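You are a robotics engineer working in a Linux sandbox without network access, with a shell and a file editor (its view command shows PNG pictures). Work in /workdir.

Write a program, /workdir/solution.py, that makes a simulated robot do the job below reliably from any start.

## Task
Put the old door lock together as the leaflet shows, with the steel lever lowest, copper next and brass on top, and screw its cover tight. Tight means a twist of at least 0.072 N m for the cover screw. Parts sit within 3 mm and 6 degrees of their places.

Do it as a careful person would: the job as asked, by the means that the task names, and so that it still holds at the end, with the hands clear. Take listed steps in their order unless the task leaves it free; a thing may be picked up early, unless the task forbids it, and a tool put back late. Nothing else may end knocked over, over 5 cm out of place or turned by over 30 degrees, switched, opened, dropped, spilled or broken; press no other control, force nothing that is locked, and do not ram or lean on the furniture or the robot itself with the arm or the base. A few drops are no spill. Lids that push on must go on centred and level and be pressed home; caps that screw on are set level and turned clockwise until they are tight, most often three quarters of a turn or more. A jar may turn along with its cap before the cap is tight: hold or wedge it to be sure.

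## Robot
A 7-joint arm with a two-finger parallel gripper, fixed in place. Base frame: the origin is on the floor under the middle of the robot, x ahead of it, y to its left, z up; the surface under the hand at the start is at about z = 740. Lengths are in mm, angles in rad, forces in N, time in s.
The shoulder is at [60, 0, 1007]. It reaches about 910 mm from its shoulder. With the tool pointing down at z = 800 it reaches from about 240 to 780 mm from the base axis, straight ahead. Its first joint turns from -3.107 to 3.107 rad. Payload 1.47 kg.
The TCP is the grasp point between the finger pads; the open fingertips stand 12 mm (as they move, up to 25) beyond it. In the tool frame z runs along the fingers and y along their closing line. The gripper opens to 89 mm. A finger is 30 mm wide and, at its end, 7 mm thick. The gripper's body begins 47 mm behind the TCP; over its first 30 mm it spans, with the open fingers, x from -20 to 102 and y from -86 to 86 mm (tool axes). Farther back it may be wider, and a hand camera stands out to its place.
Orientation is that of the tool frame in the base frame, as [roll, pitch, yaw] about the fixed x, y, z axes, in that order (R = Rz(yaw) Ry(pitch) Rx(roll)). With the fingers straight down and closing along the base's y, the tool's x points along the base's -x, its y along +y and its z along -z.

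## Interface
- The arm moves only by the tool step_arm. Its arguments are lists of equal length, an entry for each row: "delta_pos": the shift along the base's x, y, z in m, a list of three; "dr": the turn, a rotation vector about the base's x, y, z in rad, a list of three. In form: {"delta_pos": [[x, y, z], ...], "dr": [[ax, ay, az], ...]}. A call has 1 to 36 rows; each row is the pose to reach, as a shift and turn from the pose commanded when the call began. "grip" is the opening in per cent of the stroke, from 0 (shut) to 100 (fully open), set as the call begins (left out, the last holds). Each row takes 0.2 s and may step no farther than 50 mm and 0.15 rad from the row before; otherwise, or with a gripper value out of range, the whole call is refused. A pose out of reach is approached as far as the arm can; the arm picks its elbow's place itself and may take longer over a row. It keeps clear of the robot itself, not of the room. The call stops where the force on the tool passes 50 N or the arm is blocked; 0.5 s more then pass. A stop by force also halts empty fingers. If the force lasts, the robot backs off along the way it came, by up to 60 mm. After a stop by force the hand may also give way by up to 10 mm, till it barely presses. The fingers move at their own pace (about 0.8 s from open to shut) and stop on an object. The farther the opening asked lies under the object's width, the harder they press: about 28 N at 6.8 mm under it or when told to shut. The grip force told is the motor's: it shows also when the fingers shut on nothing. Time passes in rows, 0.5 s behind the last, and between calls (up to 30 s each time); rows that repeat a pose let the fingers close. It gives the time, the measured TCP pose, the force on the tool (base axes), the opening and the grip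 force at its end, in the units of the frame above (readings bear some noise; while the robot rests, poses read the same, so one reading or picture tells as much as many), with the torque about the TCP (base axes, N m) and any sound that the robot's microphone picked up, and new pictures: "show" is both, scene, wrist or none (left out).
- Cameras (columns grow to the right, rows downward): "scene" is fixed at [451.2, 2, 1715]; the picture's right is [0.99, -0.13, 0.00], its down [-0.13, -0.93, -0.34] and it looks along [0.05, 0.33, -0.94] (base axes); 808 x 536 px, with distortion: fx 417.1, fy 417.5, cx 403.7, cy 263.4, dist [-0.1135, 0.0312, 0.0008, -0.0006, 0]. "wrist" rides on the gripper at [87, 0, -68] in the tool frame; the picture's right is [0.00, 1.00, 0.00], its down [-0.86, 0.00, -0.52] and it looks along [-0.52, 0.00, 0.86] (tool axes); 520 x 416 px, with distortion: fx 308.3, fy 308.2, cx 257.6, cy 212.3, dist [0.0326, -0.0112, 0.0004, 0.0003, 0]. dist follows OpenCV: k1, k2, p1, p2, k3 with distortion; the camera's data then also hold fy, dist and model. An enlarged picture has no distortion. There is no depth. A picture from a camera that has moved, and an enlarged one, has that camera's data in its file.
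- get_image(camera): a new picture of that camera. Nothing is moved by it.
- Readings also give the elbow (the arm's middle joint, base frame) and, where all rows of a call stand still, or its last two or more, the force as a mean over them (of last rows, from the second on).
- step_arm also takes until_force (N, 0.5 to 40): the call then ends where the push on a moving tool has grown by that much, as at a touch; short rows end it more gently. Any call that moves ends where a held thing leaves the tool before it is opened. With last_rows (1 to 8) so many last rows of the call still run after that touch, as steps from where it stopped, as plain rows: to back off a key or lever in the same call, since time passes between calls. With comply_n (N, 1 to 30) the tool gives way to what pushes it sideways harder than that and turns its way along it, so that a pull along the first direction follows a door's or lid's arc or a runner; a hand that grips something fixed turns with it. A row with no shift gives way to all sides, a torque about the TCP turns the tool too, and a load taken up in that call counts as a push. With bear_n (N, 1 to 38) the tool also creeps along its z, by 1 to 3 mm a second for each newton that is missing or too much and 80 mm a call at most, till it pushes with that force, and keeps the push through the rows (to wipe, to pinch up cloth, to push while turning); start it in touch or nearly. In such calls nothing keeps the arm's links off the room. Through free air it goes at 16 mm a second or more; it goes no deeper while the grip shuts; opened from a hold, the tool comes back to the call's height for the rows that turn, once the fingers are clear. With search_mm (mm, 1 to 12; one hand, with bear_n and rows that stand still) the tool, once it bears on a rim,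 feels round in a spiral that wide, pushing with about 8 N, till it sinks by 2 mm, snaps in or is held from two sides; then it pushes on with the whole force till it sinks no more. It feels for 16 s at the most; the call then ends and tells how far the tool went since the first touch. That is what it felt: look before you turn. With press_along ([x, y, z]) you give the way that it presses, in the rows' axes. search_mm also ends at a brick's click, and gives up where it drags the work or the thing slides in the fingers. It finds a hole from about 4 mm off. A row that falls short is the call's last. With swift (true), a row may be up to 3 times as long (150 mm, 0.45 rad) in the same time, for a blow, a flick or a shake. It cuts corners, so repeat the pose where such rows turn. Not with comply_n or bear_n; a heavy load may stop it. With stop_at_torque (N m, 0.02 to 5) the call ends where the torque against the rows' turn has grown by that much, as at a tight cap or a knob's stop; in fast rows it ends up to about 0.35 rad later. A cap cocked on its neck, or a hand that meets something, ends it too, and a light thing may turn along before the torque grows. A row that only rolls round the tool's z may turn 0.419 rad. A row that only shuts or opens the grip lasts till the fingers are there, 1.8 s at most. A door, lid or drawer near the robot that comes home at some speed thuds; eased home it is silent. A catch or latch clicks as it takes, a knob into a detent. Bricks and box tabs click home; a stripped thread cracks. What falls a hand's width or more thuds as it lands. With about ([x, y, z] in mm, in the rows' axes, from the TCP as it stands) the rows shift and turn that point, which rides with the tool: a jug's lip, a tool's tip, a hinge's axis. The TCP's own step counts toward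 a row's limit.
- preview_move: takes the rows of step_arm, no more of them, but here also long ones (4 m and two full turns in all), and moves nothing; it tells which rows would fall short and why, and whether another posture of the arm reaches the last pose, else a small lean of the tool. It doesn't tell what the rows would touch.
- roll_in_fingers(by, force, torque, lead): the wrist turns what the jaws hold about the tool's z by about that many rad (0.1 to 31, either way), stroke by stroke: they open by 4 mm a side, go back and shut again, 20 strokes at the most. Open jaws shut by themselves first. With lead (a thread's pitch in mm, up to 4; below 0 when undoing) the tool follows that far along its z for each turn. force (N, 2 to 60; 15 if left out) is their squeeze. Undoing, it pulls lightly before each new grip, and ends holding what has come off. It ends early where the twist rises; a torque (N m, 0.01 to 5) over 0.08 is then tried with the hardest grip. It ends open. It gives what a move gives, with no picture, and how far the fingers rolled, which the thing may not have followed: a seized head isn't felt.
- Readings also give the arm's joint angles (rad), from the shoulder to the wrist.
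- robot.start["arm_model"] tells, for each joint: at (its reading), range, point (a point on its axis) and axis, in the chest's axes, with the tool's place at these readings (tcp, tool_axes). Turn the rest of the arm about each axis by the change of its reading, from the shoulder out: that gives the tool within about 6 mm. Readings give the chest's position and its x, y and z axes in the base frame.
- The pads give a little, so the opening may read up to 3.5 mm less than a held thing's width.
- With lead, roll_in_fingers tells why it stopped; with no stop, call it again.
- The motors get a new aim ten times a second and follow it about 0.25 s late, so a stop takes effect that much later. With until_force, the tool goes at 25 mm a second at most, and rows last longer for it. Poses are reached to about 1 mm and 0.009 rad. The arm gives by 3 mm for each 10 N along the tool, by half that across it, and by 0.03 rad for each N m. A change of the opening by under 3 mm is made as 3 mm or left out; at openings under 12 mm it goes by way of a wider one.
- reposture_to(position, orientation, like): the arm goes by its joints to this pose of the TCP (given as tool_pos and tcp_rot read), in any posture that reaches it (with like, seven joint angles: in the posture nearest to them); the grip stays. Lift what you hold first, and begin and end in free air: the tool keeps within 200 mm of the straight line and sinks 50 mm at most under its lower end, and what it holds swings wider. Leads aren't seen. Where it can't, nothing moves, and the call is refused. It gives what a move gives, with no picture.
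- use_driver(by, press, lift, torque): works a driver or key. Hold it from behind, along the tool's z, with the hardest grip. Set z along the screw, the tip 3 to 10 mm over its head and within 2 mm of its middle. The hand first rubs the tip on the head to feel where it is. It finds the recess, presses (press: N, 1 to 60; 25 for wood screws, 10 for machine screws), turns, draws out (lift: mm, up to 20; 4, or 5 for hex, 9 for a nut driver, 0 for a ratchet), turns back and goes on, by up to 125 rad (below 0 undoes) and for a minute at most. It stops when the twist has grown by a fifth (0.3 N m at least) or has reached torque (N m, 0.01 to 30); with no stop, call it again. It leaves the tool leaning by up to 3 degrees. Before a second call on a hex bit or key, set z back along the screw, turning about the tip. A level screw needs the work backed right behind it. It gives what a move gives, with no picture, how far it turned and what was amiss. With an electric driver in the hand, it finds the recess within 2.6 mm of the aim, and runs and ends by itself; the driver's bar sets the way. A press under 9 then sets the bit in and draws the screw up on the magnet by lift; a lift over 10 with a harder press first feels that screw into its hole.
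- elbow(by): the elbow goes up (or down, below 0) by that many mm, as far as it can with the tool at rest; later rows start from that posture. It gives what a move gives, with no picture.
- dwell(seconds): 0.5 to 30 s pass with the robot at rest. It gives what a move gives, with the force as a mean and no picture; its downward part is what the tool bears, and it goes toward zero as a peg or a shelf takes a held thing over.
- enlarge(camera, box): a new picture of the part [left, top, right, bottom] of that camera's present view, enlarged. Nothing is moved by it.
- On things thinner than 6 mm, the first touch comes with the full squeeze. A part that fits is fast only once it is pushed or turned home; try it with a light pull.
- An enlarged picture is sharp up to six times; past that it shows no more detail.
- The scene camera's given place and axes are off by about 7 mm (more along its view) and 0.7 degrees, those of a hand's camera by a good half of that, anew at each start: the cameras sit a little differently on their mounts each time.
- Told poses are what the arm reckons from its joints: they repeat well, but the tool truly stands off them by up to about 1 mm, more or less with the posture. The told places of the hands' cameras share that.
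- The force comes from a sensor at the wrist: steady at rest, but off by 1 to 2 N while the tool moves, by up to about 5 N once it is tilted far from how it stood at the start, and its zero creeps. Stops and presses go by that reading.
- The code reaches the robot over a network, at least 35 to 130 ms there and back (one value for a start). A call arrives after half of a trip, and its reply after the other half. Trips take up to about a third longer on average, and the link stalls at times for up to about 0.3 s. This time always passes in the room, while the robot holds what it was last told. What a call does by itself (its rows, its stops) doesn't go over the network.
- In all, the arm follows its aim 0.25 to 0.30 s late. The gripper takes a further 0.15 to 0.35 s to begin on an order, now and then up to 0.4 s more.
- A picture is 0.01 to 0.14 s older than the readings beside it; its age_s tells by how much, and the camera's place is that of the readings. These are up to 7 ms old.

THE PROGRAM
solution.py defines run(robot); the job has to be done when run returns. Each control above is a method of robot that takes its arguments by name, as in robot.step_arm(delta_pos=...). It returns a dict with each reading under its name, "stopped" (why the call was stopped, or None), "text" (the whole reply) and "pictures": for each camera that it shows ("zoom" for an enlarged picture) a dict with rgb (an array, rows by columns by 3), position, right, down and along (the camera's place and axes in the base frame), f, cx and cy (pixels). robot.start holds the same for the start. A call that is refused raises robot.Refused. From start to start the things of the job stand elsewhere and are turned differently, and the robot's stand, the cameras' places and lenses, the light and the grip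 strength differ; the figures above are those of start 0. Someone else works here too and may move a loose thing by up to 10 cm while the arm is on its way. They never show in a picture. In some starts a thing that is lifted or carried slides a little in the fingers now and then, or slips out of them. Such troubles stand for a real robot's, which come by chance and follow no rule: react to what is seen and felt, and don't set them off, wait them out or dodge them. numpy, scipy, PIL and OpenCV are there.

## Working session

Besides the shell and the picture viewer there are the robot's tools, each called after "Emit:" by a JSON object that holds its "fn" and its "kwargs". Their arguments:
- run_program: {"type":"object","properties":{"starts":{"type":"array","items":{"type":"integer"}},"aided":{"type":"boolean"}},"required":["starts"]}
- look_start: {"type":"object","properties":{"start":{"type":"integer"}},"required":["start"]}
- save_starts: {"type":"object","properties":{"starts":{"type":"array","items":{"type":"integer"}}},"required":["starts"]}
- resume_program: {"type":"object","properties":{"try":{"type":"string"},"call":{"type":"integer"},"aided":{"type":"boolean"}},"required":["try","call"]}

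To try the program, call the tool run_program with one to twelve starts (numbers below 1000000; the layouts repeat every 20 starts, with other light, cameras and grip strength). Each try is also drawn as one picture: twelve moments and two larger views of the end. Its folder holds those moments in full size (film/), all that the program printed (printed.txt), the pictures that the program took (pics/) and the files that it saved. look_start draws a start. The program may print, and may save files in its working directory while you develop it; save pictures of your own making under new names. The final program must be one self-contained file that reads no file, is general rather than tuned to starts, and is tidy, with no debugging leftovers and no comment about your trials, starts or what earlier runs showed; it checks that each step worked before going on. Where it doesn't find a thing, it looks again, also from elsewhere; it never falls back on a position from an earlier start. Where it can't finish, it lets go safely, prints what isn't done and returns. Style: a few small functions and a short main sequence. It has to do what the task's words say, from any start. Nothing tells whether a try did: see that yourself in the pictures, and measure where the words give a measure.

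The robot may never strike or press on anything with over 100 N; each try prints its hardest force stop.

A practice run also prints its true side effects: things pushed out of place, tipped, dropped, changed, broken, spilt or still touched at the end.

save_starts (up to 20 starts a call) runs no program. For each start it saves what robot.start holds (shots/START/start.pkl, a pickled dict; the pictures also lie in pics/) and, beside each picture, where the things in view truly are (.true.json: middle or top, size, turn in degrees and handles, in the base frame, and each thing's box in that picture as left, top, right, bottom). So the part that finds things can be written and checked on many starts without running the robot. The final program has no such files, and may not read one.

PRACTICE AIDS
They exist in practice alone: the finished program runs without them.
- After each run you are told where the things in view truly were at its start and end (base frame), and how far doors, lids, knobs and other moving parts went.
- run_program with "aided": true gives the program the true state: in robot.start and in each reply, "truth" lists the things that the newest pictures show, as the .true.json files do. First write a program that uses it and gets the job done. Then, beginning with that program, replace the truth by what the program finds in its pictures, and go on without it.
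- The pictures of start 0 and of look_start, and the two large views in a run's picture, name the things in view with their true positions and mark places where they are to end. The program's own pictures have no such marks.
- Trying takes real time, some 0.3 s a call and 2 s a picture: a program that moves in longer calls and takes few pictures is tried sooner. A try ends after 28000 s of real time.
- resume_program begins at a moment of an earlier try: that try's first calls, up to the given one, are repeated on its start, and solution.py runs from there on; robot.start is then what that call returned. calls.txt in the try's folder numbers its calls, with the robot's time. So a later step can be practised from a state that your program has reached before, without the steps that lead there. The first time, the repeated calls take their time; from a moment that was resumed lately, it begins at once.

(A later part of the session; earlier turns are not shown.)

View /workdir/pics/a.png

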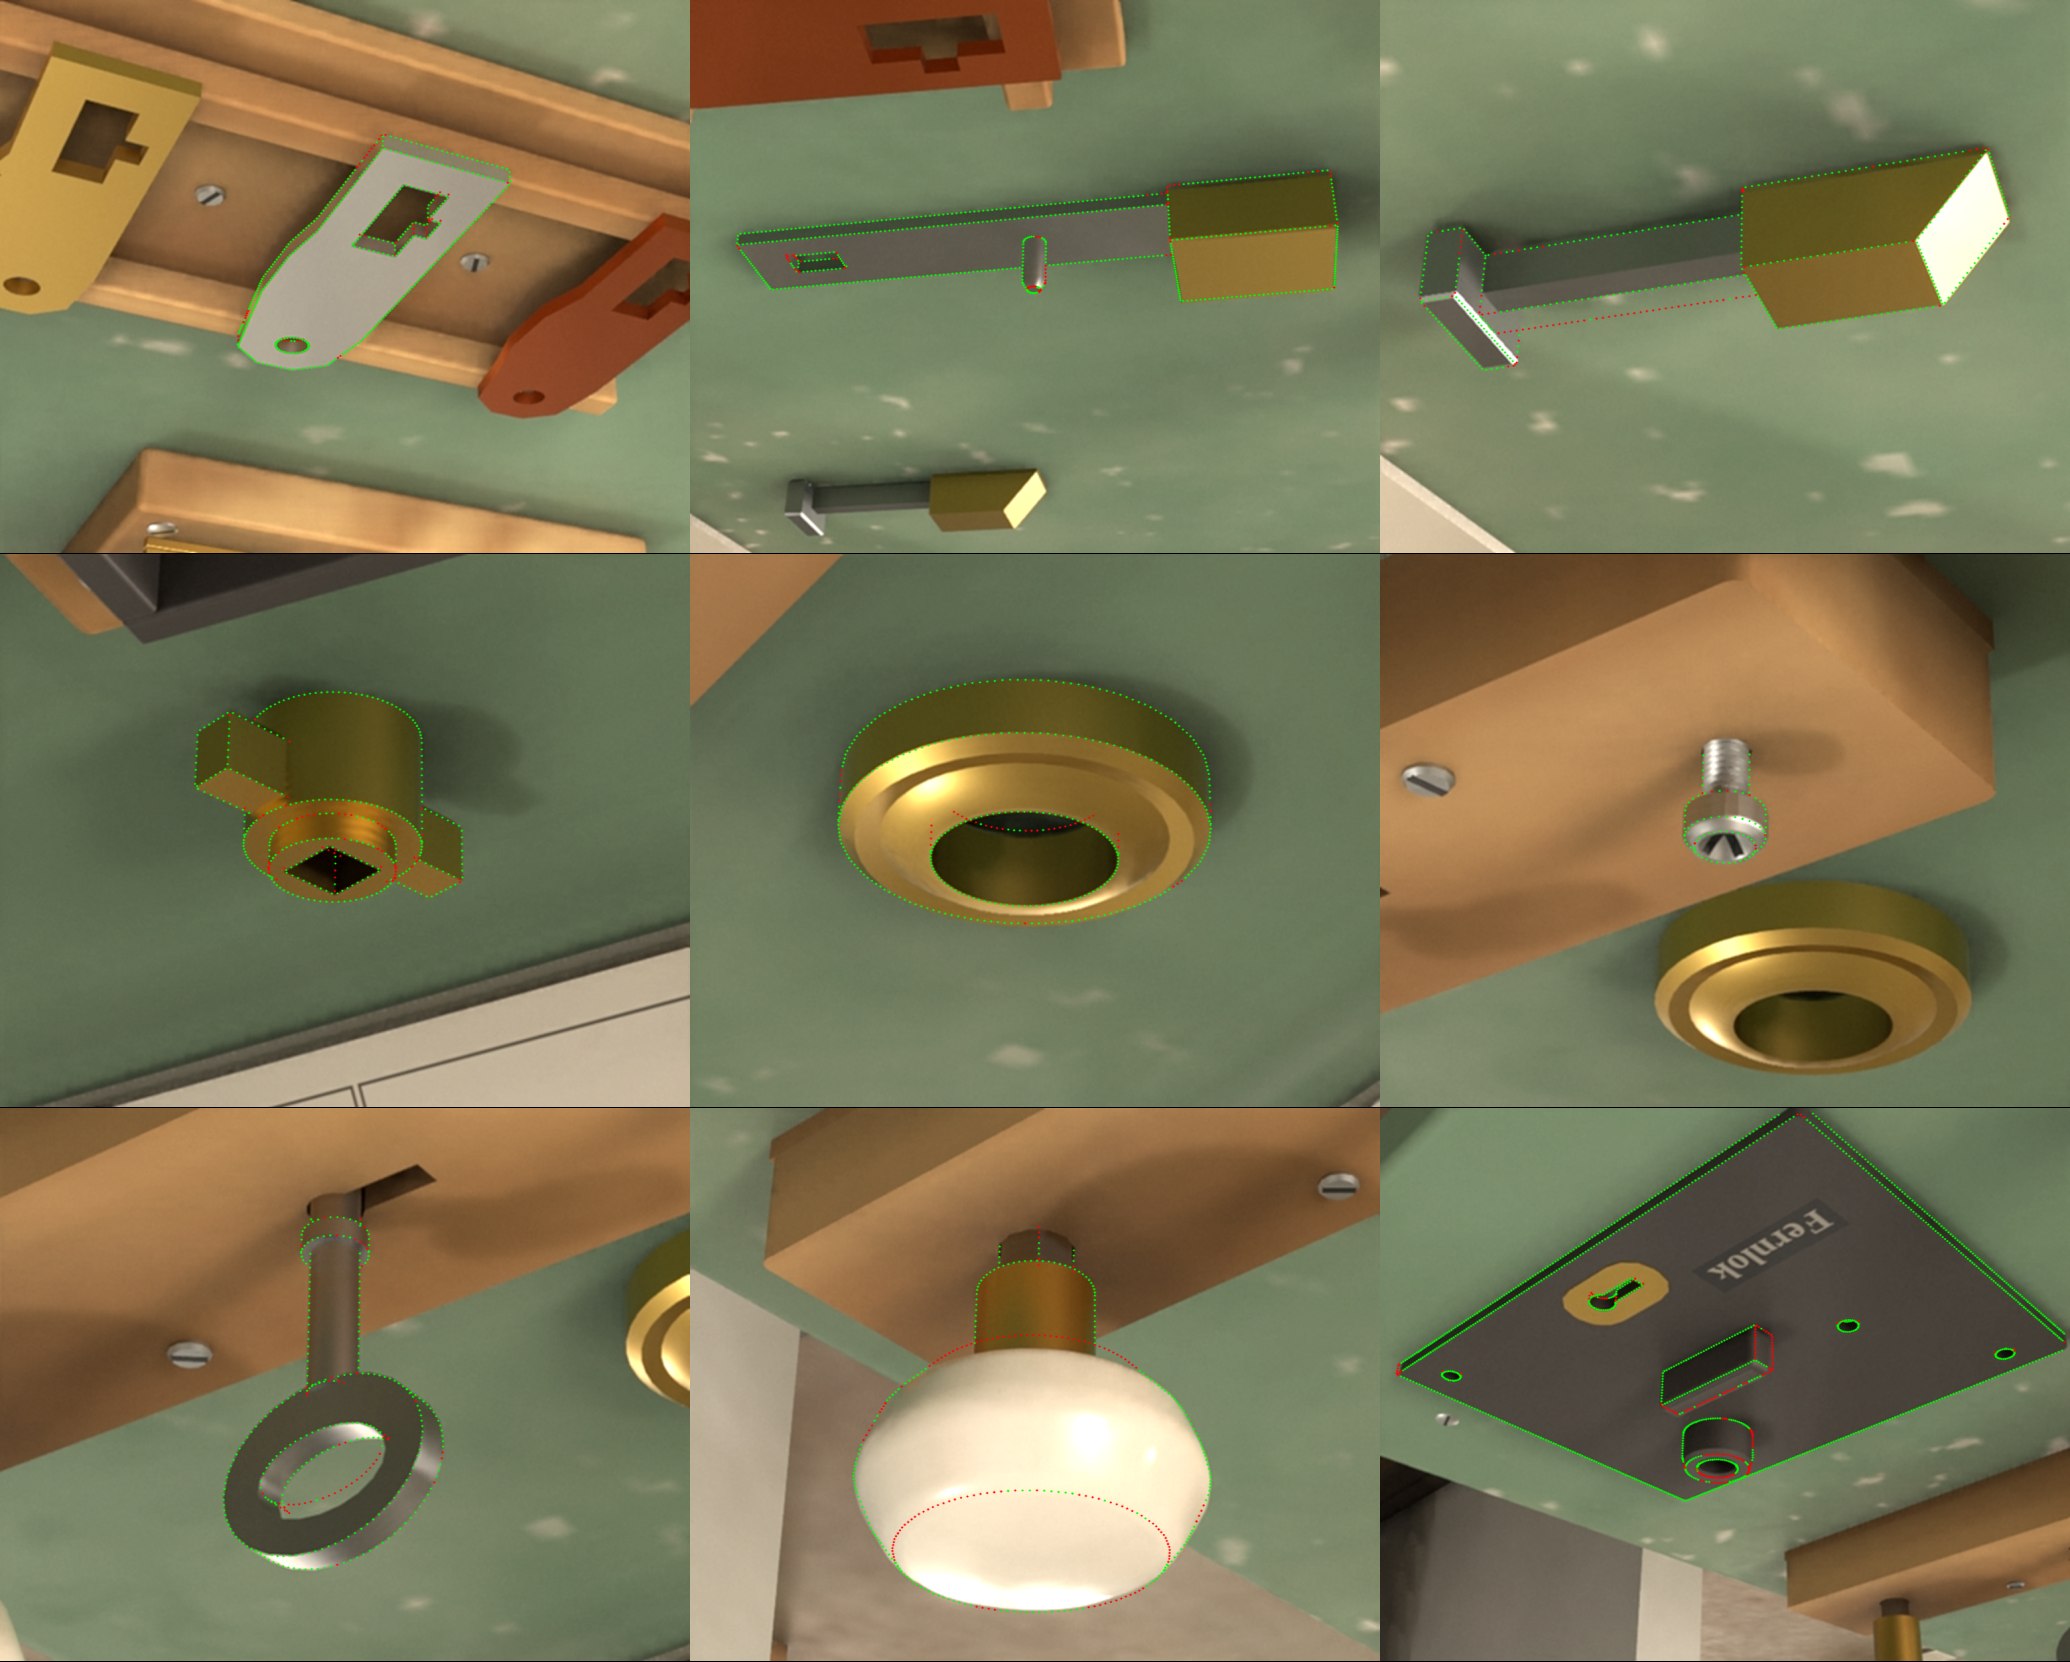

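```bash
cd /workdir; ls; ls dev runs; cat dev/geo.py; cat dev/base.py
```

```text
dev
pics
runs
shots
solution.py
start0
truths.txt
dev:
base.py
cal0.py
cal1.py
fit1.pkl
fit2.py
fitshape.py
geo.py
ims.pkl
models0.py
o2.py
orth.py
runs
sheet.py
tri.py

runs:
002_start0
003_start0
004_start0
005_start0
import cv2
import numpy as np
from scipy.spatial.transform import Rotation

def pose(xyz=(0, 0, 0), turn=(0, 0, 0)):
    T = np.eye(4)
    T[:3, :3], T[:3, 3] = Rotation.from_rotvec(turn, degrees=True).as_matrix(), xyz
    return T

inv = np.linalg.inv
def apply(T, P): return np.asarray(P, float) @ T[:3, :3].T + T[:3, 3]
def unit(v): return v / np.maximum(np.linalg.norm(v, axis=-1, keepdims=True), 1e-9)

def rect(x0, x1, y0, y1): return np.array([(x0, y0), (x1, y0), (x1, y1), (x0, y1)], float)
def oval(x, y, dx, dy=None, n=32):
    a = np.arange(n) * 2 * np.pi / n
    return np.c_[x + np.cos(a) * dx / 2, y + np.sin(a) * (dy or dx) / 2]
def loft(*levels): return np.array([np.c_[o, np.full(len(o), z)] for o, z in levels], float)
def prism(outline, z0, z1): return loft((outline, z0), (outline, z1))
def lathe(x, y, *profile): return loft(*[(oval(x, y, d), z) for d, z in profile])
def upright(l): return l[..., [0, 2, 1]] * [1, -1, 1]

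def edges(body, sign):
    nxt = np.roll(body, -1, 1)
    side = sign * unit(np.cross(nxt[:-1] - body[1:], nxt[1:] - body[:-1]))
    cap = np.broadcast_to(unit(np.cross(body[0], nxt[0]).sum(0)), body[:1].shape)
    faces = np.concatenate([-cap, side, cap])
    ring = np.stack([body, nxt, faces[:-1], faces[1:]], 2)
    rib = np.stack([body[:-1], body[1:], np.roll(side, 1, 1), side], 2)
    return np.concatenate([ring.reshape(-1, 4, 3), rib.reshape(-1, 4, 3)])

class Shape:
    CELL = 0.5
    def __init__(s, solids, holes=(), spacing=1.5, like=None):
        bodies = [(b, 1) for b in solids] + [(b, -1) for b in holes]
        E = np.concatenate([edges(*b) for b in bodies])
        length = np.linalg.norm(E[:, 1] - E[:, 0], axis=1)
        count = np.ceil(length / spacing + 1e-6).astype(int) if like is None else like.count
        s.count = count
        along = np.concatenate([(np.arange(n) + .5) / n for n in count])[:, None]
        E = np.repeat(E, count, 0)
        s.points, s.steps = E[:, 0] + along * (E[:, 1] - E[:, 0]), (E[:, 1] - E[:, 0]) / np.repeat(count, count)[:, None]
        s.normals = E[:, 2:]
        if like is not None: return
        s.low, s.high = s.points.min(0) - 1, s.points.max(0) + 1
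        s.cells = np.zeros(np.ceil((s.high - s.low) / s.CELL).astype(int) + 1, np.uint8)
        for body, sign in bodies: s.fill((body - s.low) / s.CELL, int(sign > 0))
    def fill(s, body, value):
        axis = np.ptp(body[0], axis=0).argmin()
        body = body[np.argsort(body[:, 0, axis], kind='stable')]
        levels, layers = body[:, 0, axis], np.moveaxis(s.cells, axis, 0)
        for k in range(max(0, int(np.ceil(levels[0] - .01))), min(len(layers), int(levels[-1] + 1.01))):
            t = np.interp(k, levels, np.arange(len(levels)))
            i = min(int(t), len(levels) - 2)
            outline = np.delete(body[i] + (t - i) * (body[i + 1] - body[i]), axis, 1)
            layers[k] = cv2.fillPoly(layers[k].copy(), [np.rint(outline[:, ::-1] * 16).astype(np.int32)], value, shift=4)
    def holds(s, P):
        i = np.clip(np.rint((P - s.low) / s.CELL).astype(int), 0, np.array(s.cells.shape) - 1)
        return s.cells[i[..., 0], i[..., 1], i[..., 2]] > 0
    def hides(s, P, eye):
        ray = eye - P + 1e-6
        a, b = (s.low - P) / ray, (s.high - P) / ray
        t0 = np.maximum(np.minimum(a, b).max(1), 1.0 / np.linalg.norm(ray, axis=1))
        t1 = np.minimum(np.maximum(a, b).min(1), 1)
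        out = t1 > t0
        t = np.linspace(t0[out], t1[out], 40)[..., None]
        out[out] = s.holds(P[out] + t * ray[out]).any(0)
        return out
    def outline(s, eye, others=()):
        front = np.einsum('nkc,nc->nk', s.normals, eye - s.points) > 0
        sharp = (s.normals[:, 0] * s.normals[:, 1]).sum(1) < 0.8
        i = np.flatnonzero((front[:, 0] != front[:, 1]) | (sharp & front[:, 0]))
        P = s.points[i] + 0.7 * unit((s.normals[i] * front[i, :, None]).sum(1))
        hidden = s.hides(P, eye)
        for shape, T in others: hidden |= shape.hides(apply(inv(T), P), apply(inv(T), eye))
        return i[~hidden]

class Picture:
    def __init__(s, d):
        s.rgb, s.f, s.c = d['rgb'], d['f'], np.array([d['cx'], d['cy']])
        s.told = pose(d['position'])
        s.told[:3, :3] = Rotation.from_matrix(np.array([d['right'], d['down'], d['along']]).T).as_matrix()
        if 'dist' in d:
            s.rgb = cv2.undistort(s.rgb, np.array([[s.f, 0, s.c[0]], [0, d['fy'], s.c[1]], [0, 0, 1]]), np.array(d['dist']))
        soft = cv2.GaussianBlur(s.rgb.astype(np.float32), (0, 0), 1.0)
        s.grad = [cv2.Sobel(soft, -1, 1, 0) / 8, cv2.Sobel(soft, -1, 0, 1) / 8]
        s.grain = 4 * np.median(np.linalg.norm(s.grad[0], axis=2)) + 0.3
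    def project(s, Q): return Q[..., :2] / np.maximum(Q[..., 2:], 1) * s.f + s.c
    def inside(s, uv, margin=3): return ((uv > margin) & (uv < np.array(s.rgb.shape[1::-1]) - 1 - margin)).all(-1)

def sample(image, uv):
    return cv2.remap(image, uv.astype(np.float32), None, cv2.INTER_LINEAR)

def match(pic, shape, i, T, reach):
    """for edge points i of shape at T (in the camera): the image edge nearest to each"""
    Q = apply(T, shape.points[i]); uv = pic.project(Q)
    step = pic.project(apply(T, shape.points[i] + shape.steps[i])) - uv
    scale = pic.f / Q[:, 2]
    t = unit(step); n = t[:, ::-1] * [1, -1]
    sigma = np.maximum(reach * scale, 1.0)
    half = int(2.5 * np.median(sigma)) + 2
    s = np.arange(-half, half + 1)
    line = uv[:, None] + s[:, None] * n[:, None]
    gx, gy = (sample(g, line) for g in pic.grad)
    across, along = (np.linalg.norm(gx * d[:, None, :1] + gy * d[:, None, 1:], axis=2) for d in (n, t))
    a, b, c = across[:, :-2], across[:, 1:-1], across[:, 2:]
    offset = s[1:-1] + np.clip((c - a) / np.maximum(2 * (2 * b - a - c), 1e-6), -.5, .5)
    clear = np.maximum(b - 1.5 * along[:, 1:-1], 0) ** 2
    score = (b >= a) * (b > c) * clear / (clear + pic.grain ** 2) * np.exp(-.5 * (offset / sigma[:, None]) ** 2)
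    best = np.arange(len(i)), score.argmax(1)
    return uv + offset[best][:, None] * n, n / scale[:, None], score[best], np.linalg.norm(step, axis=1) / scale
import numpy as np, cv2, pickle
from scipy.spatial.transform import Rotation as Rot

class Arm:
    def __init__(s, robot):
        s.r = robot; s.last = robot.start; s.sync()
    def sync(s):
        s.p = np.array(s.last['tool_pos'], float); s.R = Rot.from_euler('xyz', s.last['tcp_rot']).as_matrix()
    def go(s, p=None, R=None, step=40., ang=0.13, **kw):
        p = s.p if p is None else np.array(p, float); R = s.R if R is None else R
        d = p - s.p; w = Rot.from_matrix(R @ s.R.T).as_rotvec()
        n = int(max(1, np.ceil(np.linalg.norm(d) / step), np.ceil(np.linalg.norm(w) / ang)))
        k = 0
        while k < n:
            m = min(36, n - k)
            f = [(i + 1) / n for i in range(m)]
            s.last = s.r.step_arm(delta_pos=[(d * a / 1000).tolist() for a in f], dr=[(w * a).tolist() for a in f], **kw)
            k += m
            if s.last['stopped']:
                print('stopped', s.last['stopped']); s.sync(); return s.last
        s.p, s.R = p, R
        return s.last

def down(yaw, tilt=0.):
    """tool down; yaw 0 = tool x along base -x; tilt>0 makes the camera look more straight down"""
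    R0 = np.diag([-1., 1, -1])
    return Rot.from_euler('z', yaw, degrees=True).as_matrix() @ R0 @ Rot.from_euler('y', tilt, degrees=True).as_matrix()

CAM_P = np.array([87., 0, -68]); CAM_A = np.array([-0.518, 0, 0.855])
def view_pose(target, dist, R):
    return np.array(target, float) - R @ (CAM_A * dist + CAM_P)
```

```bash
cd /workdir; cat dev/models0.py; cat dev/fitshape.py; cat dev/fit2.py; cat dev/sheet.py; cat solution.py
```

```text
from geo import *
class P(dict):
    """parameters with defaults declared where they are used"""
    def __call__(s, k, v): return s.setdefault(k, float(v))
def case(p):
    zj, zf, zw = p('zj', 18), p('zf', 21), p('zw', 37)
    X, Y, xi, yi = p('X', 75), p('Y', 58), p('xi', 71), p('yi', 54)
    l0, l1, d0, d1 = p('l0', 20.2), p('l1', 39.8), p('d0', -29.5), p('d1', -2)
    fx, fy, zb = p('fx', -78), p('fy', 69), p('zb', 37)
    wall = np.array([(-X, -Y), (X, -Y), (X, Y), (-X, Y), (-X, l1), (-xi, l1), (-xi, yi), (xi, yi), (xi, -yi), (-xi, -yi), (-xi, d0), (-X, d0)])
    S = [prism(rect(p('jx0', -95), p('jx1', 95), -p('jy', 78), p('jy', 78)), 0, zj), prism(rect(-X, X, -Y, Y), zj, zf), prism(wall, zf, zw), prism(rect(-X, -xi, d1, l0), zf, zw)]
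    S += [prism(rect(fx, -X, a, b), zj, zb) for a, b in ((-fy, d0), (d1, l0), (l1, fy))]
    S += [prism(rect(-p('cx', 30), p('cx', 30), a, b), zj, p('zc', 28)) for a, b in ((Y, p('cy', 72)), (-p('cy', 72), -Y))]
    S += [lathe(p('sx', -35.7), p('sy', 9), (p('sd', 11), zf), (p('sd', 11), p('sz', 37)))]
    for k, (x, y) in enumerate([(-59.7, 48.8), (63.7, -46.8)]):
        x, y = p(f'px{k}', x), p(f'py{k}', y)
        S += [lathe(x, y, (p('pd', 9), zf), (p('pd', 9), zw)), lathe(x, y, (p('pd1', 4.6), zw), (p('pd1', 4.6), p('pz1', 40.5)), (p('pd2', 2.5), p('pz2', 43)))]
    S += [lathe(p('lx', 30), p('ly', -16), (p('ld', 6), zf), (p('ld', 6), p('lz1', 34.5)), (p('ld2', 4), p('lz2', 37)))]
    hx, hy = p('hx', 31), p('hy', 30)
    S += [lathe(hx, hy, (p('hD', 27.4), zf), (p('hD', 27.4), p('hz', 25)))]
    S += [lathe(hx + s * p('stx', 8.5), p('sty', 13), (p('std', 4), zf), (p('std', 4), p('stz', 31))) for s in (-1, 1)]
    S += [loft((rect(p('gx0', -18), p('gx1', -13.5), hy + a, hy + b), zf), (rect(p('gx0', -18), p('gx1', -13.5), hy + a, hy + b), p('gz', 29)), (rect(p('gx0', -18) + 1, p('gx1', -13.5) - 1, hy + a + 1, hy + b - 1), p('gz2', 32.5))) for a, b in ((p('gy0', 3.6), p('gy1', 8.8)), (-p('gy1', 9), -p('gy0', 4)))]
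    S += [prism(rect(p('tx0', 0), p('tx1', 3), hy - p('ty', 8), hy + p('ty', 8)), zf, p('tz', 28))]
    S += [lathe(p('kx', 4), p('ky', -42), (p('kD', 12), zf), (p('kD', 12), p('kz', 24)))]
    H = [lathe(p('sx', -36), p('sy', 9), (p('sh', 5), 25), (p('sh', 5), p('sz1', 36)), (p('sh1', 7), p('sz', 37))), lathe(hx, hy, (p('hd', 23), zf), (p('hd', 23), p('hz', 25))), lathe(p('kx', 4), p('ky', -42), (p('kd', 7), zf), (p('kd', 7), p('kz', 24)))]
    return S, H
def cover(p):
    t = p('t', 3)
    esc = np.array([(10, -47.5), (13.2, -42), (10, -34.5), (6, -33), (-10, -33), (-14, -34.5), (-17, -42), (-14, -47.5), (-10, -51), (6, -51)])
    S = [prism(rect(p('x0', -75), p('x1', 75), -p('Y', 58), p('Y', 58)), 0, t), prism(rect(p('rx0', -18), p('rx1', 16), p('ry0', -8.5), p('ry1', -.5)), t, p('rz', 16)),
         lathe(p('hx', 29.5), p('hy', 30), (p('hD', 22), t), (p('hD', 22), p('hz1', 11)), (p('hD2', 20), p('hz', 12)))]
    H = [lathe(p('hx', 29.5), p('hy', 30), (p('hd', 12), 0), (p('hd', 12), p('hz2', 11)), (p('hd2', 14), p('hz', 12))), prism(oval(p('sx', -36), p('sy', 9), p('sd', 5.6)), 0, t)]
    H += [prism(oval(p(f'px{k}', x), p(f'py{k}', y), p('pd', 5.4)), 0, t) for k, (x, y) in enumerate([(-60, 48.5), (62, -47)])]
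    a = np.linspace(-2.5, 2.5, 15); kx, ky, r, w = p('kx', 3.5), p('ky', -42), p('kd', 6.6) / 2, p('kw', 4) / 2
    H += [prism(np.r_[np.c_[kx + r * np.cos(a), ky + r * np.sin(a)], [(p('kx0', -9.5), ky + w), (p('kx0', -9.5), ky - w)]], 0, p('kt', 3.5))]
    return S, H
def lever(p):
    b, g, W, t = p('belly', 14), p('gate', 7), p('W', 12), p('t', 3)
    x0, x1 = p('x0', -69), p('x1', 10)
    out = np.array([(x0, -W), (p('b0', -41.5), -W), (p('b1', -31.5), -b), (p('b2', -17.5), -b), (p('b3', -8), -W), (p('c0', 5), -p('c1', 10)), (x1, -p('c2', 4)), (x1, p('c2', 4)), (p('c0', 5), p('c1', 10)), (p('b3', -8), W), (x0, W)])
    w0, w1, wy, g0, g1 = p('w0', -61), p('w1', -39.5), p('wy', 4.25), p('g0', -53), p('g1', -47.5)
    win = np.array([(w0, -wy), (w1, -wy), (w1, wy), (g1, wy), (g1, g), (g0, g), (g0, wy), (w0, wy)])
    return [prism(out, 0, t)], [prism(win, 0, t), prism(oval(0, 0, p('d', 6.8)), 0, t)]
def dead(p):
    t, W, hw = p('t', 3), p('W', 10), p('hw', 13)
    return [prism(rect(p('x0', -65.5), p('x1', -31.5), -hw, hw), 0, p('hz', 15)), prism(rect(p('x1', -31.5), -p('x0', -65.5), -W, W), 0, t),
            lathe(p('sx', -1), 0, (p('sd', 5), t), (p('sd', 5), p('sz1', 14)), (p('sd2', 3.5), p('sz', 15)))], [prism(rect(p('w0', 44.5), p('w1', 56), -p('wy', 3.4), p('wy', 3.4)), 0, t)]
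def latch(p):
    hw, x0, x1, sw = p('hw', 9), p('x0', -42), p('x1', -7.5), p('sw', 3)
    return [loft((rect(x0, x1, -hw, hw), 0), (rect(x0, x1, -hw, hw), p('z1', 2)), (rect(p('x2', -32), x1, -hw, hw), p('hz', 14))), prism(rect(x1, p('tx', 36), -sw, sw), p('sz0', 0), p('sz', 7)),
            prism(rect(p('tx', 36), -x0, -p('tw', 11), p('tw', 11)), 0, p('tz', 14))], []
def hub(p):
    return [lathe(0, 0, (p('D', 22), 0), (p('D', 22), p('z1', 14))), lathe(0, 0, (p('d', 15.5), p('z1', 14)), (p('d', 15.5), p('z2', 19))), prism(rect(-p('aw', 3), p('aw', 3), -p('al', 19.5), p('al', 19.5)), p('a0', 5), p('a1', 13))], [prism(rect(-p('q', 4.3), p('q', 4.3), -p('q', 4.3), p('q', 4.3)), 0, p('z2', 19))]
def rose(p):
    return [lathe(0, 0, (p('D', 46), 0), (p('D', 46), p('z1', 5)), (p('D2', 42), p('z2', 7)), (p('D3', 36), p('z3', 7.5)), (p('D4', 30), p('z4', 9)))], [prism(oval(0, 0, p('d', 23)), 0, p('z5', 9))]
def rack(p):
    return [prism(rect(p('x0', -100), -p('x0', -100), -p('Y', 25), p('Y', 25)), 0, p('z', 24))], []
def screw(p):
    return [lathe(0, 0, (p('d', 5), 0), (p('d', 5), p('z1', 15))), lathe(0, 0, (p('D', 9), p('z1', 15)), (p('D', 9), p('z2', 19)), (p('D2', 7), p('z3', 20)))], []
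def key(p):
    t = p('t', 2)
    return [lathe(0, 0, (p('d', 5.6), 0), (p('d', 5.6), p('z1', 43))), lathe(0, 0, (p('cd', 8), p('c0', 22)), (p('cd', 8), p('c1', 25))), upright(prism(oval(0, p('bz', 54.5), p('bw', 28), p('bh', 25)), -t, t))], [upright(prism(oval(0, p('bz', 54.5), p('iw', 18), p('ih', 15)), -t, t))]
def knob(p):
    return [prism(rect(-4, 4, -4, 4), 0, p('z0', 25)), lathe(0, 0, (p('nd', 17), p('z0', 25)), (p('nd', 17), 44)), lathe(0, 0, *[(p(f'd{k}', d), z) for k, (d, z) in enumerate([(20, 44), (36, 46.5), (45, 53), (50, 58), (49.6, 61), (45, 67), (38, 72), (20, 74)])])], []
import pickle,sys
from models0 import *
from sheet import sheet
np.set_printoptions(precision=2,suppress=True,linewidth=200)
def load(run): return [(n,list(r['pictures'].values())[0]) for n,r in pickle.load(open(f'runs/{run}/out.pkl','rb'))]
def draw(pic,shape,i,T,w=None,gain=1.3):
    im=cv2.resize(np.clip(pic.rgb*gain,0,255).astype(np.uint8),None,fx=2,fy=2,interpolation=cv2.INTER_CUBIC)
    uv=pic.project(apply(T,shape.points[i]))
    for k,u in enumerate(uv):
        c=(255,0,255) if w is None else ((0,255,0) if w[k]>.3 else (255,0,0))
        cv2.circle(im,(int(round((u[0]*2+.5)*4)),int(round((u[1]*2+.5)*4))),4,c,-1,cv2.LINE_AA,2)
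    return im
def fitshape(items,pics,mount,free_mount=False,reaches=(2,2,1,1,.6,.6,.4,.3,.3,.25),fixed=(),psig=2.,out=None,vsig=.25):
    """items: list of dict(make,p,T,views,dof,others)"""
    names=[[k for k in it['p'] if k not in fixed] if it['make'](it['p']) else 0 for it in items]
    p0=[dict(it['p']) for it in items]
    nv=len(pics); base=6+6*nv; idx=[]; n=base
    for nm in names: idx.append(n); n+=6+len(nm)
    x=np.zeros(n); sig=np.r_[[3,3,3,.3,.3,.3] if free_mount else [1e-4]*6,np.tile([vsig]*3+[.03]*3,nv)]
    for it,nm in zip(items,names): sig=np.r_[sig,it.get('dof',[3,3,1e-3,1e-3,1e-3,2]),[psig]*len(nm)]
    def Tco(x,k,v): return inv(pics[v].told@mount@pose(x[:3],x[3:6])@pose(x[6+6*v:9+6*v],x[9+6*v:12+6*v]))@items[k]['T']@pose(x[idx[k]:idx[k]+3],x[idx[k]+3:idx[k]+6])
    def shp(x,k,like=None):
        p=P(p0[k]); 
        for j,nm in enumerate(names[k]): p[nm]+=x[idx[k]+6+j]
        return Shape(*items[k]['make'](p),like=like,spacing=1.),p
    for reach in reaches:
        H=np.diag(1/sig**2); g=-x/sig**2; ims=[]; st=[]
        for k,it in enumerate(items):
            S,p=shp(x,k); dP=[]
            for j in range(len(names[k])):
                y=x.copy(); y[idx[k]+6+j]+=.01; dP.append((shp(y,k,S)[0].points-S.points)/.01)
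            for v in it['views']:
                pic=pics[v]; T=Tco(x,k,v); i=S.outline(inv(T)[:3,3],it.get('others',())); i=i[pic.inside(pic.project(apply(T,S.points[i])))]
                if len(i)<3: continue
                tgt,nn,sc,ln=match(pic,S,i,T,reach)
                r=lambda T,Pt:((pic.project(apply(T,Pt))-tgt)*nn).sum(1)
                r0=r(T,S.points[i]); cols=list(range(6))+list(range(6+6*v,12+6*v))+list(range(idx[k],idx[k]+6)); J=[]
                for c in cols:
                    y=x.copy(); y[c]+=.01; J.append((r(Tco(y,k,v),S.points[i])-r0)/.01)
                for j,d in enumerate(dP): J.append((r(T,S.points[i]+d[i]*.01)-r0)/.01); cols.append(idx[k]+6+j)
                J=np.array(J).T; w=sc*ln/max(reach,.3)**2
                H[np.ix_(cols,cols)]+=J.T@(J*w[:,None]); g[cols]-=J.T@(w*r0)
                st.append((k,v,round((sc*ln).sum()/ln.sum(),2),round(np.sqrt((w*r0**2).sum()/w.sum()),3)))
                if reach==reaches[-1]: ims.append(draw(pic,S,i,T,sc))
        x+=np.linalg.solve(H,g)
    sd=np.sqrt(np.diag(np.linalg.inv(H)))
    print('mount',x[:6]); print([(k,v,float(a),float(b)) for k,v,a,b in st])
    for k,it in enumerate(items):
        p=shp(x,k)[1]; it['p'].update(p); it['T']=it['T']@pose(x[idx[k]:idx[k]+3],x[idx[k]+3:idx[k]+6])
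        print(it['make'].__name__,it['T'][:3,3],Rotation.from_matrix(it['T'][:3,:3]).as_euler('xyz',degrees=True))
        print('  ',', '.join(f"{nm}={p[nm]:.2f}"+('?' if sd[idx[k]+6+j]>.3 else '') for j,nm in enumerate(names[k])))
    if out: sheet(ims,out,2,(1040,834))
    return mount@pose(x[:3],x[3:6]),x[6:base].reshape(-1,6),ims
MOUNT0=pose([8.497,2.449,-1.884],np.degrees([-1.61e-3,-.766e-3,3.862e-3]))
def at(x,y,z,yaw): return pose([x,y,z],[0,0,yaw])
if __name__=='__main__':
    D=[(n,d) for n,d in load('004_start0')[:-6] if n!='hand']; D+=[(n,d) for n,d in load('003_start0') if not n.startswith('leaf')]
    D=[(n,d) for n,d in D if not n.endswith('_w')]
    pics=[Picture(d) for n,d in D]; of=lambda *N:[i for i,(n,d) in enumerate(D) if n in N]
    B=at(0,0,740,-45)
    I=dict(case=dict(make=case,p=P(),T=B@at(34.3,570.1,0,0),views=of('case','case_d')),cover=dict(make=cover,p=P(),T=at(525.5,131.5,740,-48),views=of('cover')))
    m,v,ims=fitshape([I['case'],I['cover']],pics,MOUNT0,True,reaches=(1,1,.6,.6,.4,.3,.3,.25),psig=1)
    print(m[:3,3],v[I['case']['views']])
    sheet([ims[i] for i in (1,3,8,12,13,18)],'../pics/a.png',3,(690,554))
    pickle.dump((m,I),open('fit1.pkl','wb'))
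from fitshape import *
m,_=pickle.load(open('fit1.pkl','rb'))
D=[(n,d) for n,d in load('004_start0')[:-6] if n!='hand']; D+=[(n,d) for n,d in load('003_start0') if not n.startswith('leaf')]
D+=[(n,d) for n,d in load('005_start0') if n not in('finger','full')]
D=[(n,d) for n,d in D if not n.endswith('_w') and not n.startswith('case')]
pics=[Picture(d) for n,d in D]; of=lambda *N:[i for i,(n,d) in enumerate(D) if n in N]
B=at(0,0,740,-45); dof=[2,2,.7,1e-3,1e-3,1]
I=[dict(make=lever,p=P(belly=b,gate=g,x0=-70,w0=-61.8,w1=-40.2,g0=-53.8,g1=-48.2,wy=4.3),T=at(x,y,754,-45)@at(30,dy,0,0),views=of('levers'),dof=dof) for x,y,dy,b,g in [(219,481,1,13.6,7),(258,520,1.2,14.8,7.6),(179,441,.7,15.8,8.3)]]
I+=[dict(make=dead,p=P(hz=13,sx=-.5),T=at(300.1,596.8,740,-42.5),views=of('dead'),dof=dof),dict(make=latch,p=P(x1=-6.3,tx=36.6,sz=10,z1=0),T=at(449.8,659.7,740,-43.5),views=of('latch'),dof=dof),
 dict(make=hub,p=P(z1=15,z2=18.6,a0=5.5,a1=13.4),T=at(584.4,406.5,739.6,-23.3),views=of('hub'),dof=dof),dict(make=rose,p=P(),T=at(655.6,323,740,-17),views=of('rose'),dof=[2,2,.7,1e-3,1e-3,1e-3]),
 dict(make=rack,p=P(),T=B@at(267.5,610,0,0),views=of('rack','screw','key','knob'),dof=dof),dict(make=screw,p=P(D=8.5,z1=16,z2=19,z3=20,D2=6.8),T=B@at(189.5,609.8,16,0),views=of('screw'),dof=[2,2,.7,1e-3,1e-3,1e-3]),
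 dict(make=key,p=P(bh=22,iw=17,ih=13,z1=45,bz=55,d=6),T=B@at(254.6,610,4,0),views=of('key'),dof=dof),dict(make=knob,p=P(z0=27,nd=18),T=B@at(334.5,610,4,0),views=of('knob'),dof=[2,2,.7,1e-3,1e-3,1e-3])]
rk=Shape(*rack(P()))
for it in I[-3:]: it['others']=[(rk,inv(it['T'])@I[7]['T'])]
I+=[dict(make=cover,p=P(x0=-75,x1=75,rx0=-18,rx1=17,ry0=-8,ry1=-1,rz=14.5,hx=32,hD=22,hz1=12.5,hz=14,hz2=13,sx=-36,px0=-60,py0=49,px1=64,py1=-47,kx=4,kx0=-9.3),T=at(525,131.7,740,-47.87),views=of('cover'),dof=dof)]
m,v,ims=fitshape(I,pics,m,False,reaches=(.7,.6,.5,.5,.4,.3,.3,.25),psig=1.5)
print(len(ims)); k=np.cumsum([0]+[len(it['views']) for it in I]); print(k)
pickle.dump(ims,open('ims.pkl','wb'))
sheet([ims[i-1] for i in k[[1,4,5,6,7,9,10,11,12]]],'../pics/a.png',3,(690,554))
import pickle,cv2,numpy as np,sys
def sheet(ims,path,cols=4,size=(520,416)):
    t=[]
    for i in ims:
        s=min(size[0]/i.shape[1],size[1]/i.shape[0]); j=cv2.resize(i,None,fx=s,fy=s,interpolation=cv2.INTER_AREA if s<1 else cv2.INTER_CUBIC)[:size[1],:size[0]]
        c=np.zeros((size[1],size[0],3),np.uint8); c[:j.shape[0],:j.shape[1]]=j; t.append(c)
    while len(t)%cols: t.append(np.zeros_like(t[0]))
    cv2.imwrite(path,np.vstack([np.hstack(t[k:k+cols]) for k in range(0,len(t),cols)])[:,:,::-1])
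def pic(r): return list(r['pictures'].values())[0]
if __name__=='__main__':
    o=pickle.load(open(sys.argv[1],'rb')); names=sys.argv[3].split(',')
    sheet([pic(r)['rgb'] for N in names for n,r in o if n==N],sys.argv[2],int(sys.argv[4]) if len(sys.argv)>4 else 4)
import numpy as np, cv2, pickle
from scipy.spatial.transform import Rotation as Rot

class Arm:
    def __init__(s, robot):
        s.r = robot; s.last = robot.start; s.sync()
    def sync(s):
        s.p = np.array(s.last['tool_pos'], float); s.R = Rot.from_euler('xyz', s.last['tcp_rot']).as_matrix()
    def go(s, p=None, R=None, step=40., ang=0.13, **kw):
        p = s.p if p is None else np.array(p, float); R = s.R if R is None else R
        d = p - s.p; w = Rot.from_matrix(R @ s.R.T).as_rotvec()
        n = int(max(1, np.ceil(np.linalg.norm(d) / step), np.ceil(np.linalg.norm(w) / ang)))
        k = 0
        while k < n:
            m = min(36, n - k)
            f = [(i + 1) / n for i in range(m)]
            s.last = s.r.step_arm(delta_pos=[(d * a / 1000).tolist() for a in f], dr=[(w * a).tolist() for a in f], **kw)
            k += m
            if s.last['stopped']:
                print('stopped', s.last['stopped']); s.sync(); return s.last
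        s.p, s.R = p, R
        return s.last

def down(yaw, tilt=0.):
    """tool down; yaw 0 = tool x along base -x; tilt>0 makes the camera look more straight down"""
    R0 = np.diag([-1., 1, -1])
    return Rot.from_euler('z', yaw, degrees=True).as_matrix() @ R0 @ Rot.from_euler('y', tilt, degrees=True).as_matrix()

CAM_P = np.array([87., 0, -68]); CAM_A = np.array([-0.518, 0, 0.855])
def view_pose(target, dist, R):
    return np.array(target, float) - R @ (CAM_A * dist + CAM_P)

def run(robot):
    a = Arm(robot)
    out = []
    def goto(P, dist, yaw, tilt):
        R = down(yaw, tilt); p = view_pose(P, dist, R)
        a.go(p, R); a.last = robot.dwell(seconds=1.0)
        print(P, yaw, tilt, a.last['joint angles'], np.round(np.array(a.last['tool_pos']) - p, 1))
    def zoom_at(name, P, size):
        R = a.R; d = R.T @ (np.array(P) - a.p) - CAM_P - [0, 8, 0]; z = d @ CAM_A
        cx, cy = 257.6 + 308 * d[1] / z, 212.3 + 308 * (d @ [-.855, 0, -.518]) / z
        w = max(87, size * 308 / z); h = w * .8
        r = robot.enlarge(camera='wrist', box=[int(max(0, cx - w / 2)), int(max(0, cy - h / 2)), int(min(520, cx + w / 2)), int(min(416, cy + h / 2))]); out.append((name, r))
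    B = lambda X, Y, z: [(X + Y) / 2 ** .5, (Y - X) / 2 ** .5, z]
    a.go([400, 400, 1050])
    for n, P, size, dist, yaw in [('dead', [300, 596, 748], 150, 250, 38), ('latch', [450, 659, 747], 100, 250, 30), ('hub', [585, 406, 750], 50, 300, 20), ('rose', [656, 323, 744], 60, 300, -10), ('knob', [668, 194, 785], 100, 280, 5),
                             ('key', [612, 251, 785], 70, 280, 10), ('screw', [566, 297, 770], 50, 260, 10), ('cover', [526, 131, 748], 190, 280, 0), ('levers', [219, 481, 755], 130, 280, -20)]:
        goto(P, dist, yaw, -28); zoom_at(n, P, size)
    # fingertips
    a.go(B(-60, 690, 900), down(-45)); a.go(B(-60, 690, 790))
    for g in (100, 80, 60, 45, 30, 20, 10, 0):
        a.last = robot.step_arm(delta_pos=[[0, 0, 0]] * 6, dr=[[0, 0, 0]] * 6, grip=g, show='wrist'); out.append(('finger', a.last))
        w = a.last['width']
        r = robot.step_arm(delta_pos=[[0, 0, -.003 * k] for k in range(1, 16)], dr=[[0, 0, 0]] * 15, until_force=3)
        r2 = robot.dwell(seconds=1)
        print(g, w, r['stopped'], r['tool_pos'], r['force'], r2['tool_pos'], r2['force'])
        if g == 100: print(r['text'])
        a.last = r2; a.sync(); a.go(B(-60, 690, 780), down(-45)); print('  ', np.round(np.array(a.last['tool_pos']) - a.p, 1))
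    # small moves
    for d in [(0, 0, 0), (0.2, 0, 0), (0.2, 0, 0), (0.2, 0, 0), (.5, 0, 0), (-.5, 0, 0), (-.5, 0, 0), (0, 1, 0), (0, -1, 0), (0, 0, 10), (0, 0, -10), (20, 0, 0), (-20, 0, 0)]:
        a.go(a.p + d); e = np.round(np.array(a.last['tool_pos']) - a.p, 1)
        r = robot.dwell(seconds=.5); e2 = np.round(np.array(r['tool_pos']) - a.p, 1)
        r = robot.dwell(seconds=2); print(d, e, e2, np.round(np.array(r['tool_pos']) - a.p, 1), r['tcp_rot'], r['force'], r['moment'])
    print(r['text'])
    print(robot.preview_move(delta_pos=[[.3, .3, 0]], dr=[[0, 0, 0]]))
    print(robot.preview_move(delta_pos=[[0, 0, 0]], dr=[[0, 0, 2.]]))
    print(robot.preview_move(delta_pos=[[0, 0, 0.01]], dr=[[0, 0, 0]]))
    out.append(('full', robot.enlarge(camera='wrist', box=[0, 0, 520, 416]))); print(out[-1][1]['text'])
    out.append(('full', robot.enlarge(camera='wrist', box=[100, 0, 300, 416]))); print(out[-1][1]['text'])
    pickle.dump(out, open('out.pkl', 'wb'))
```

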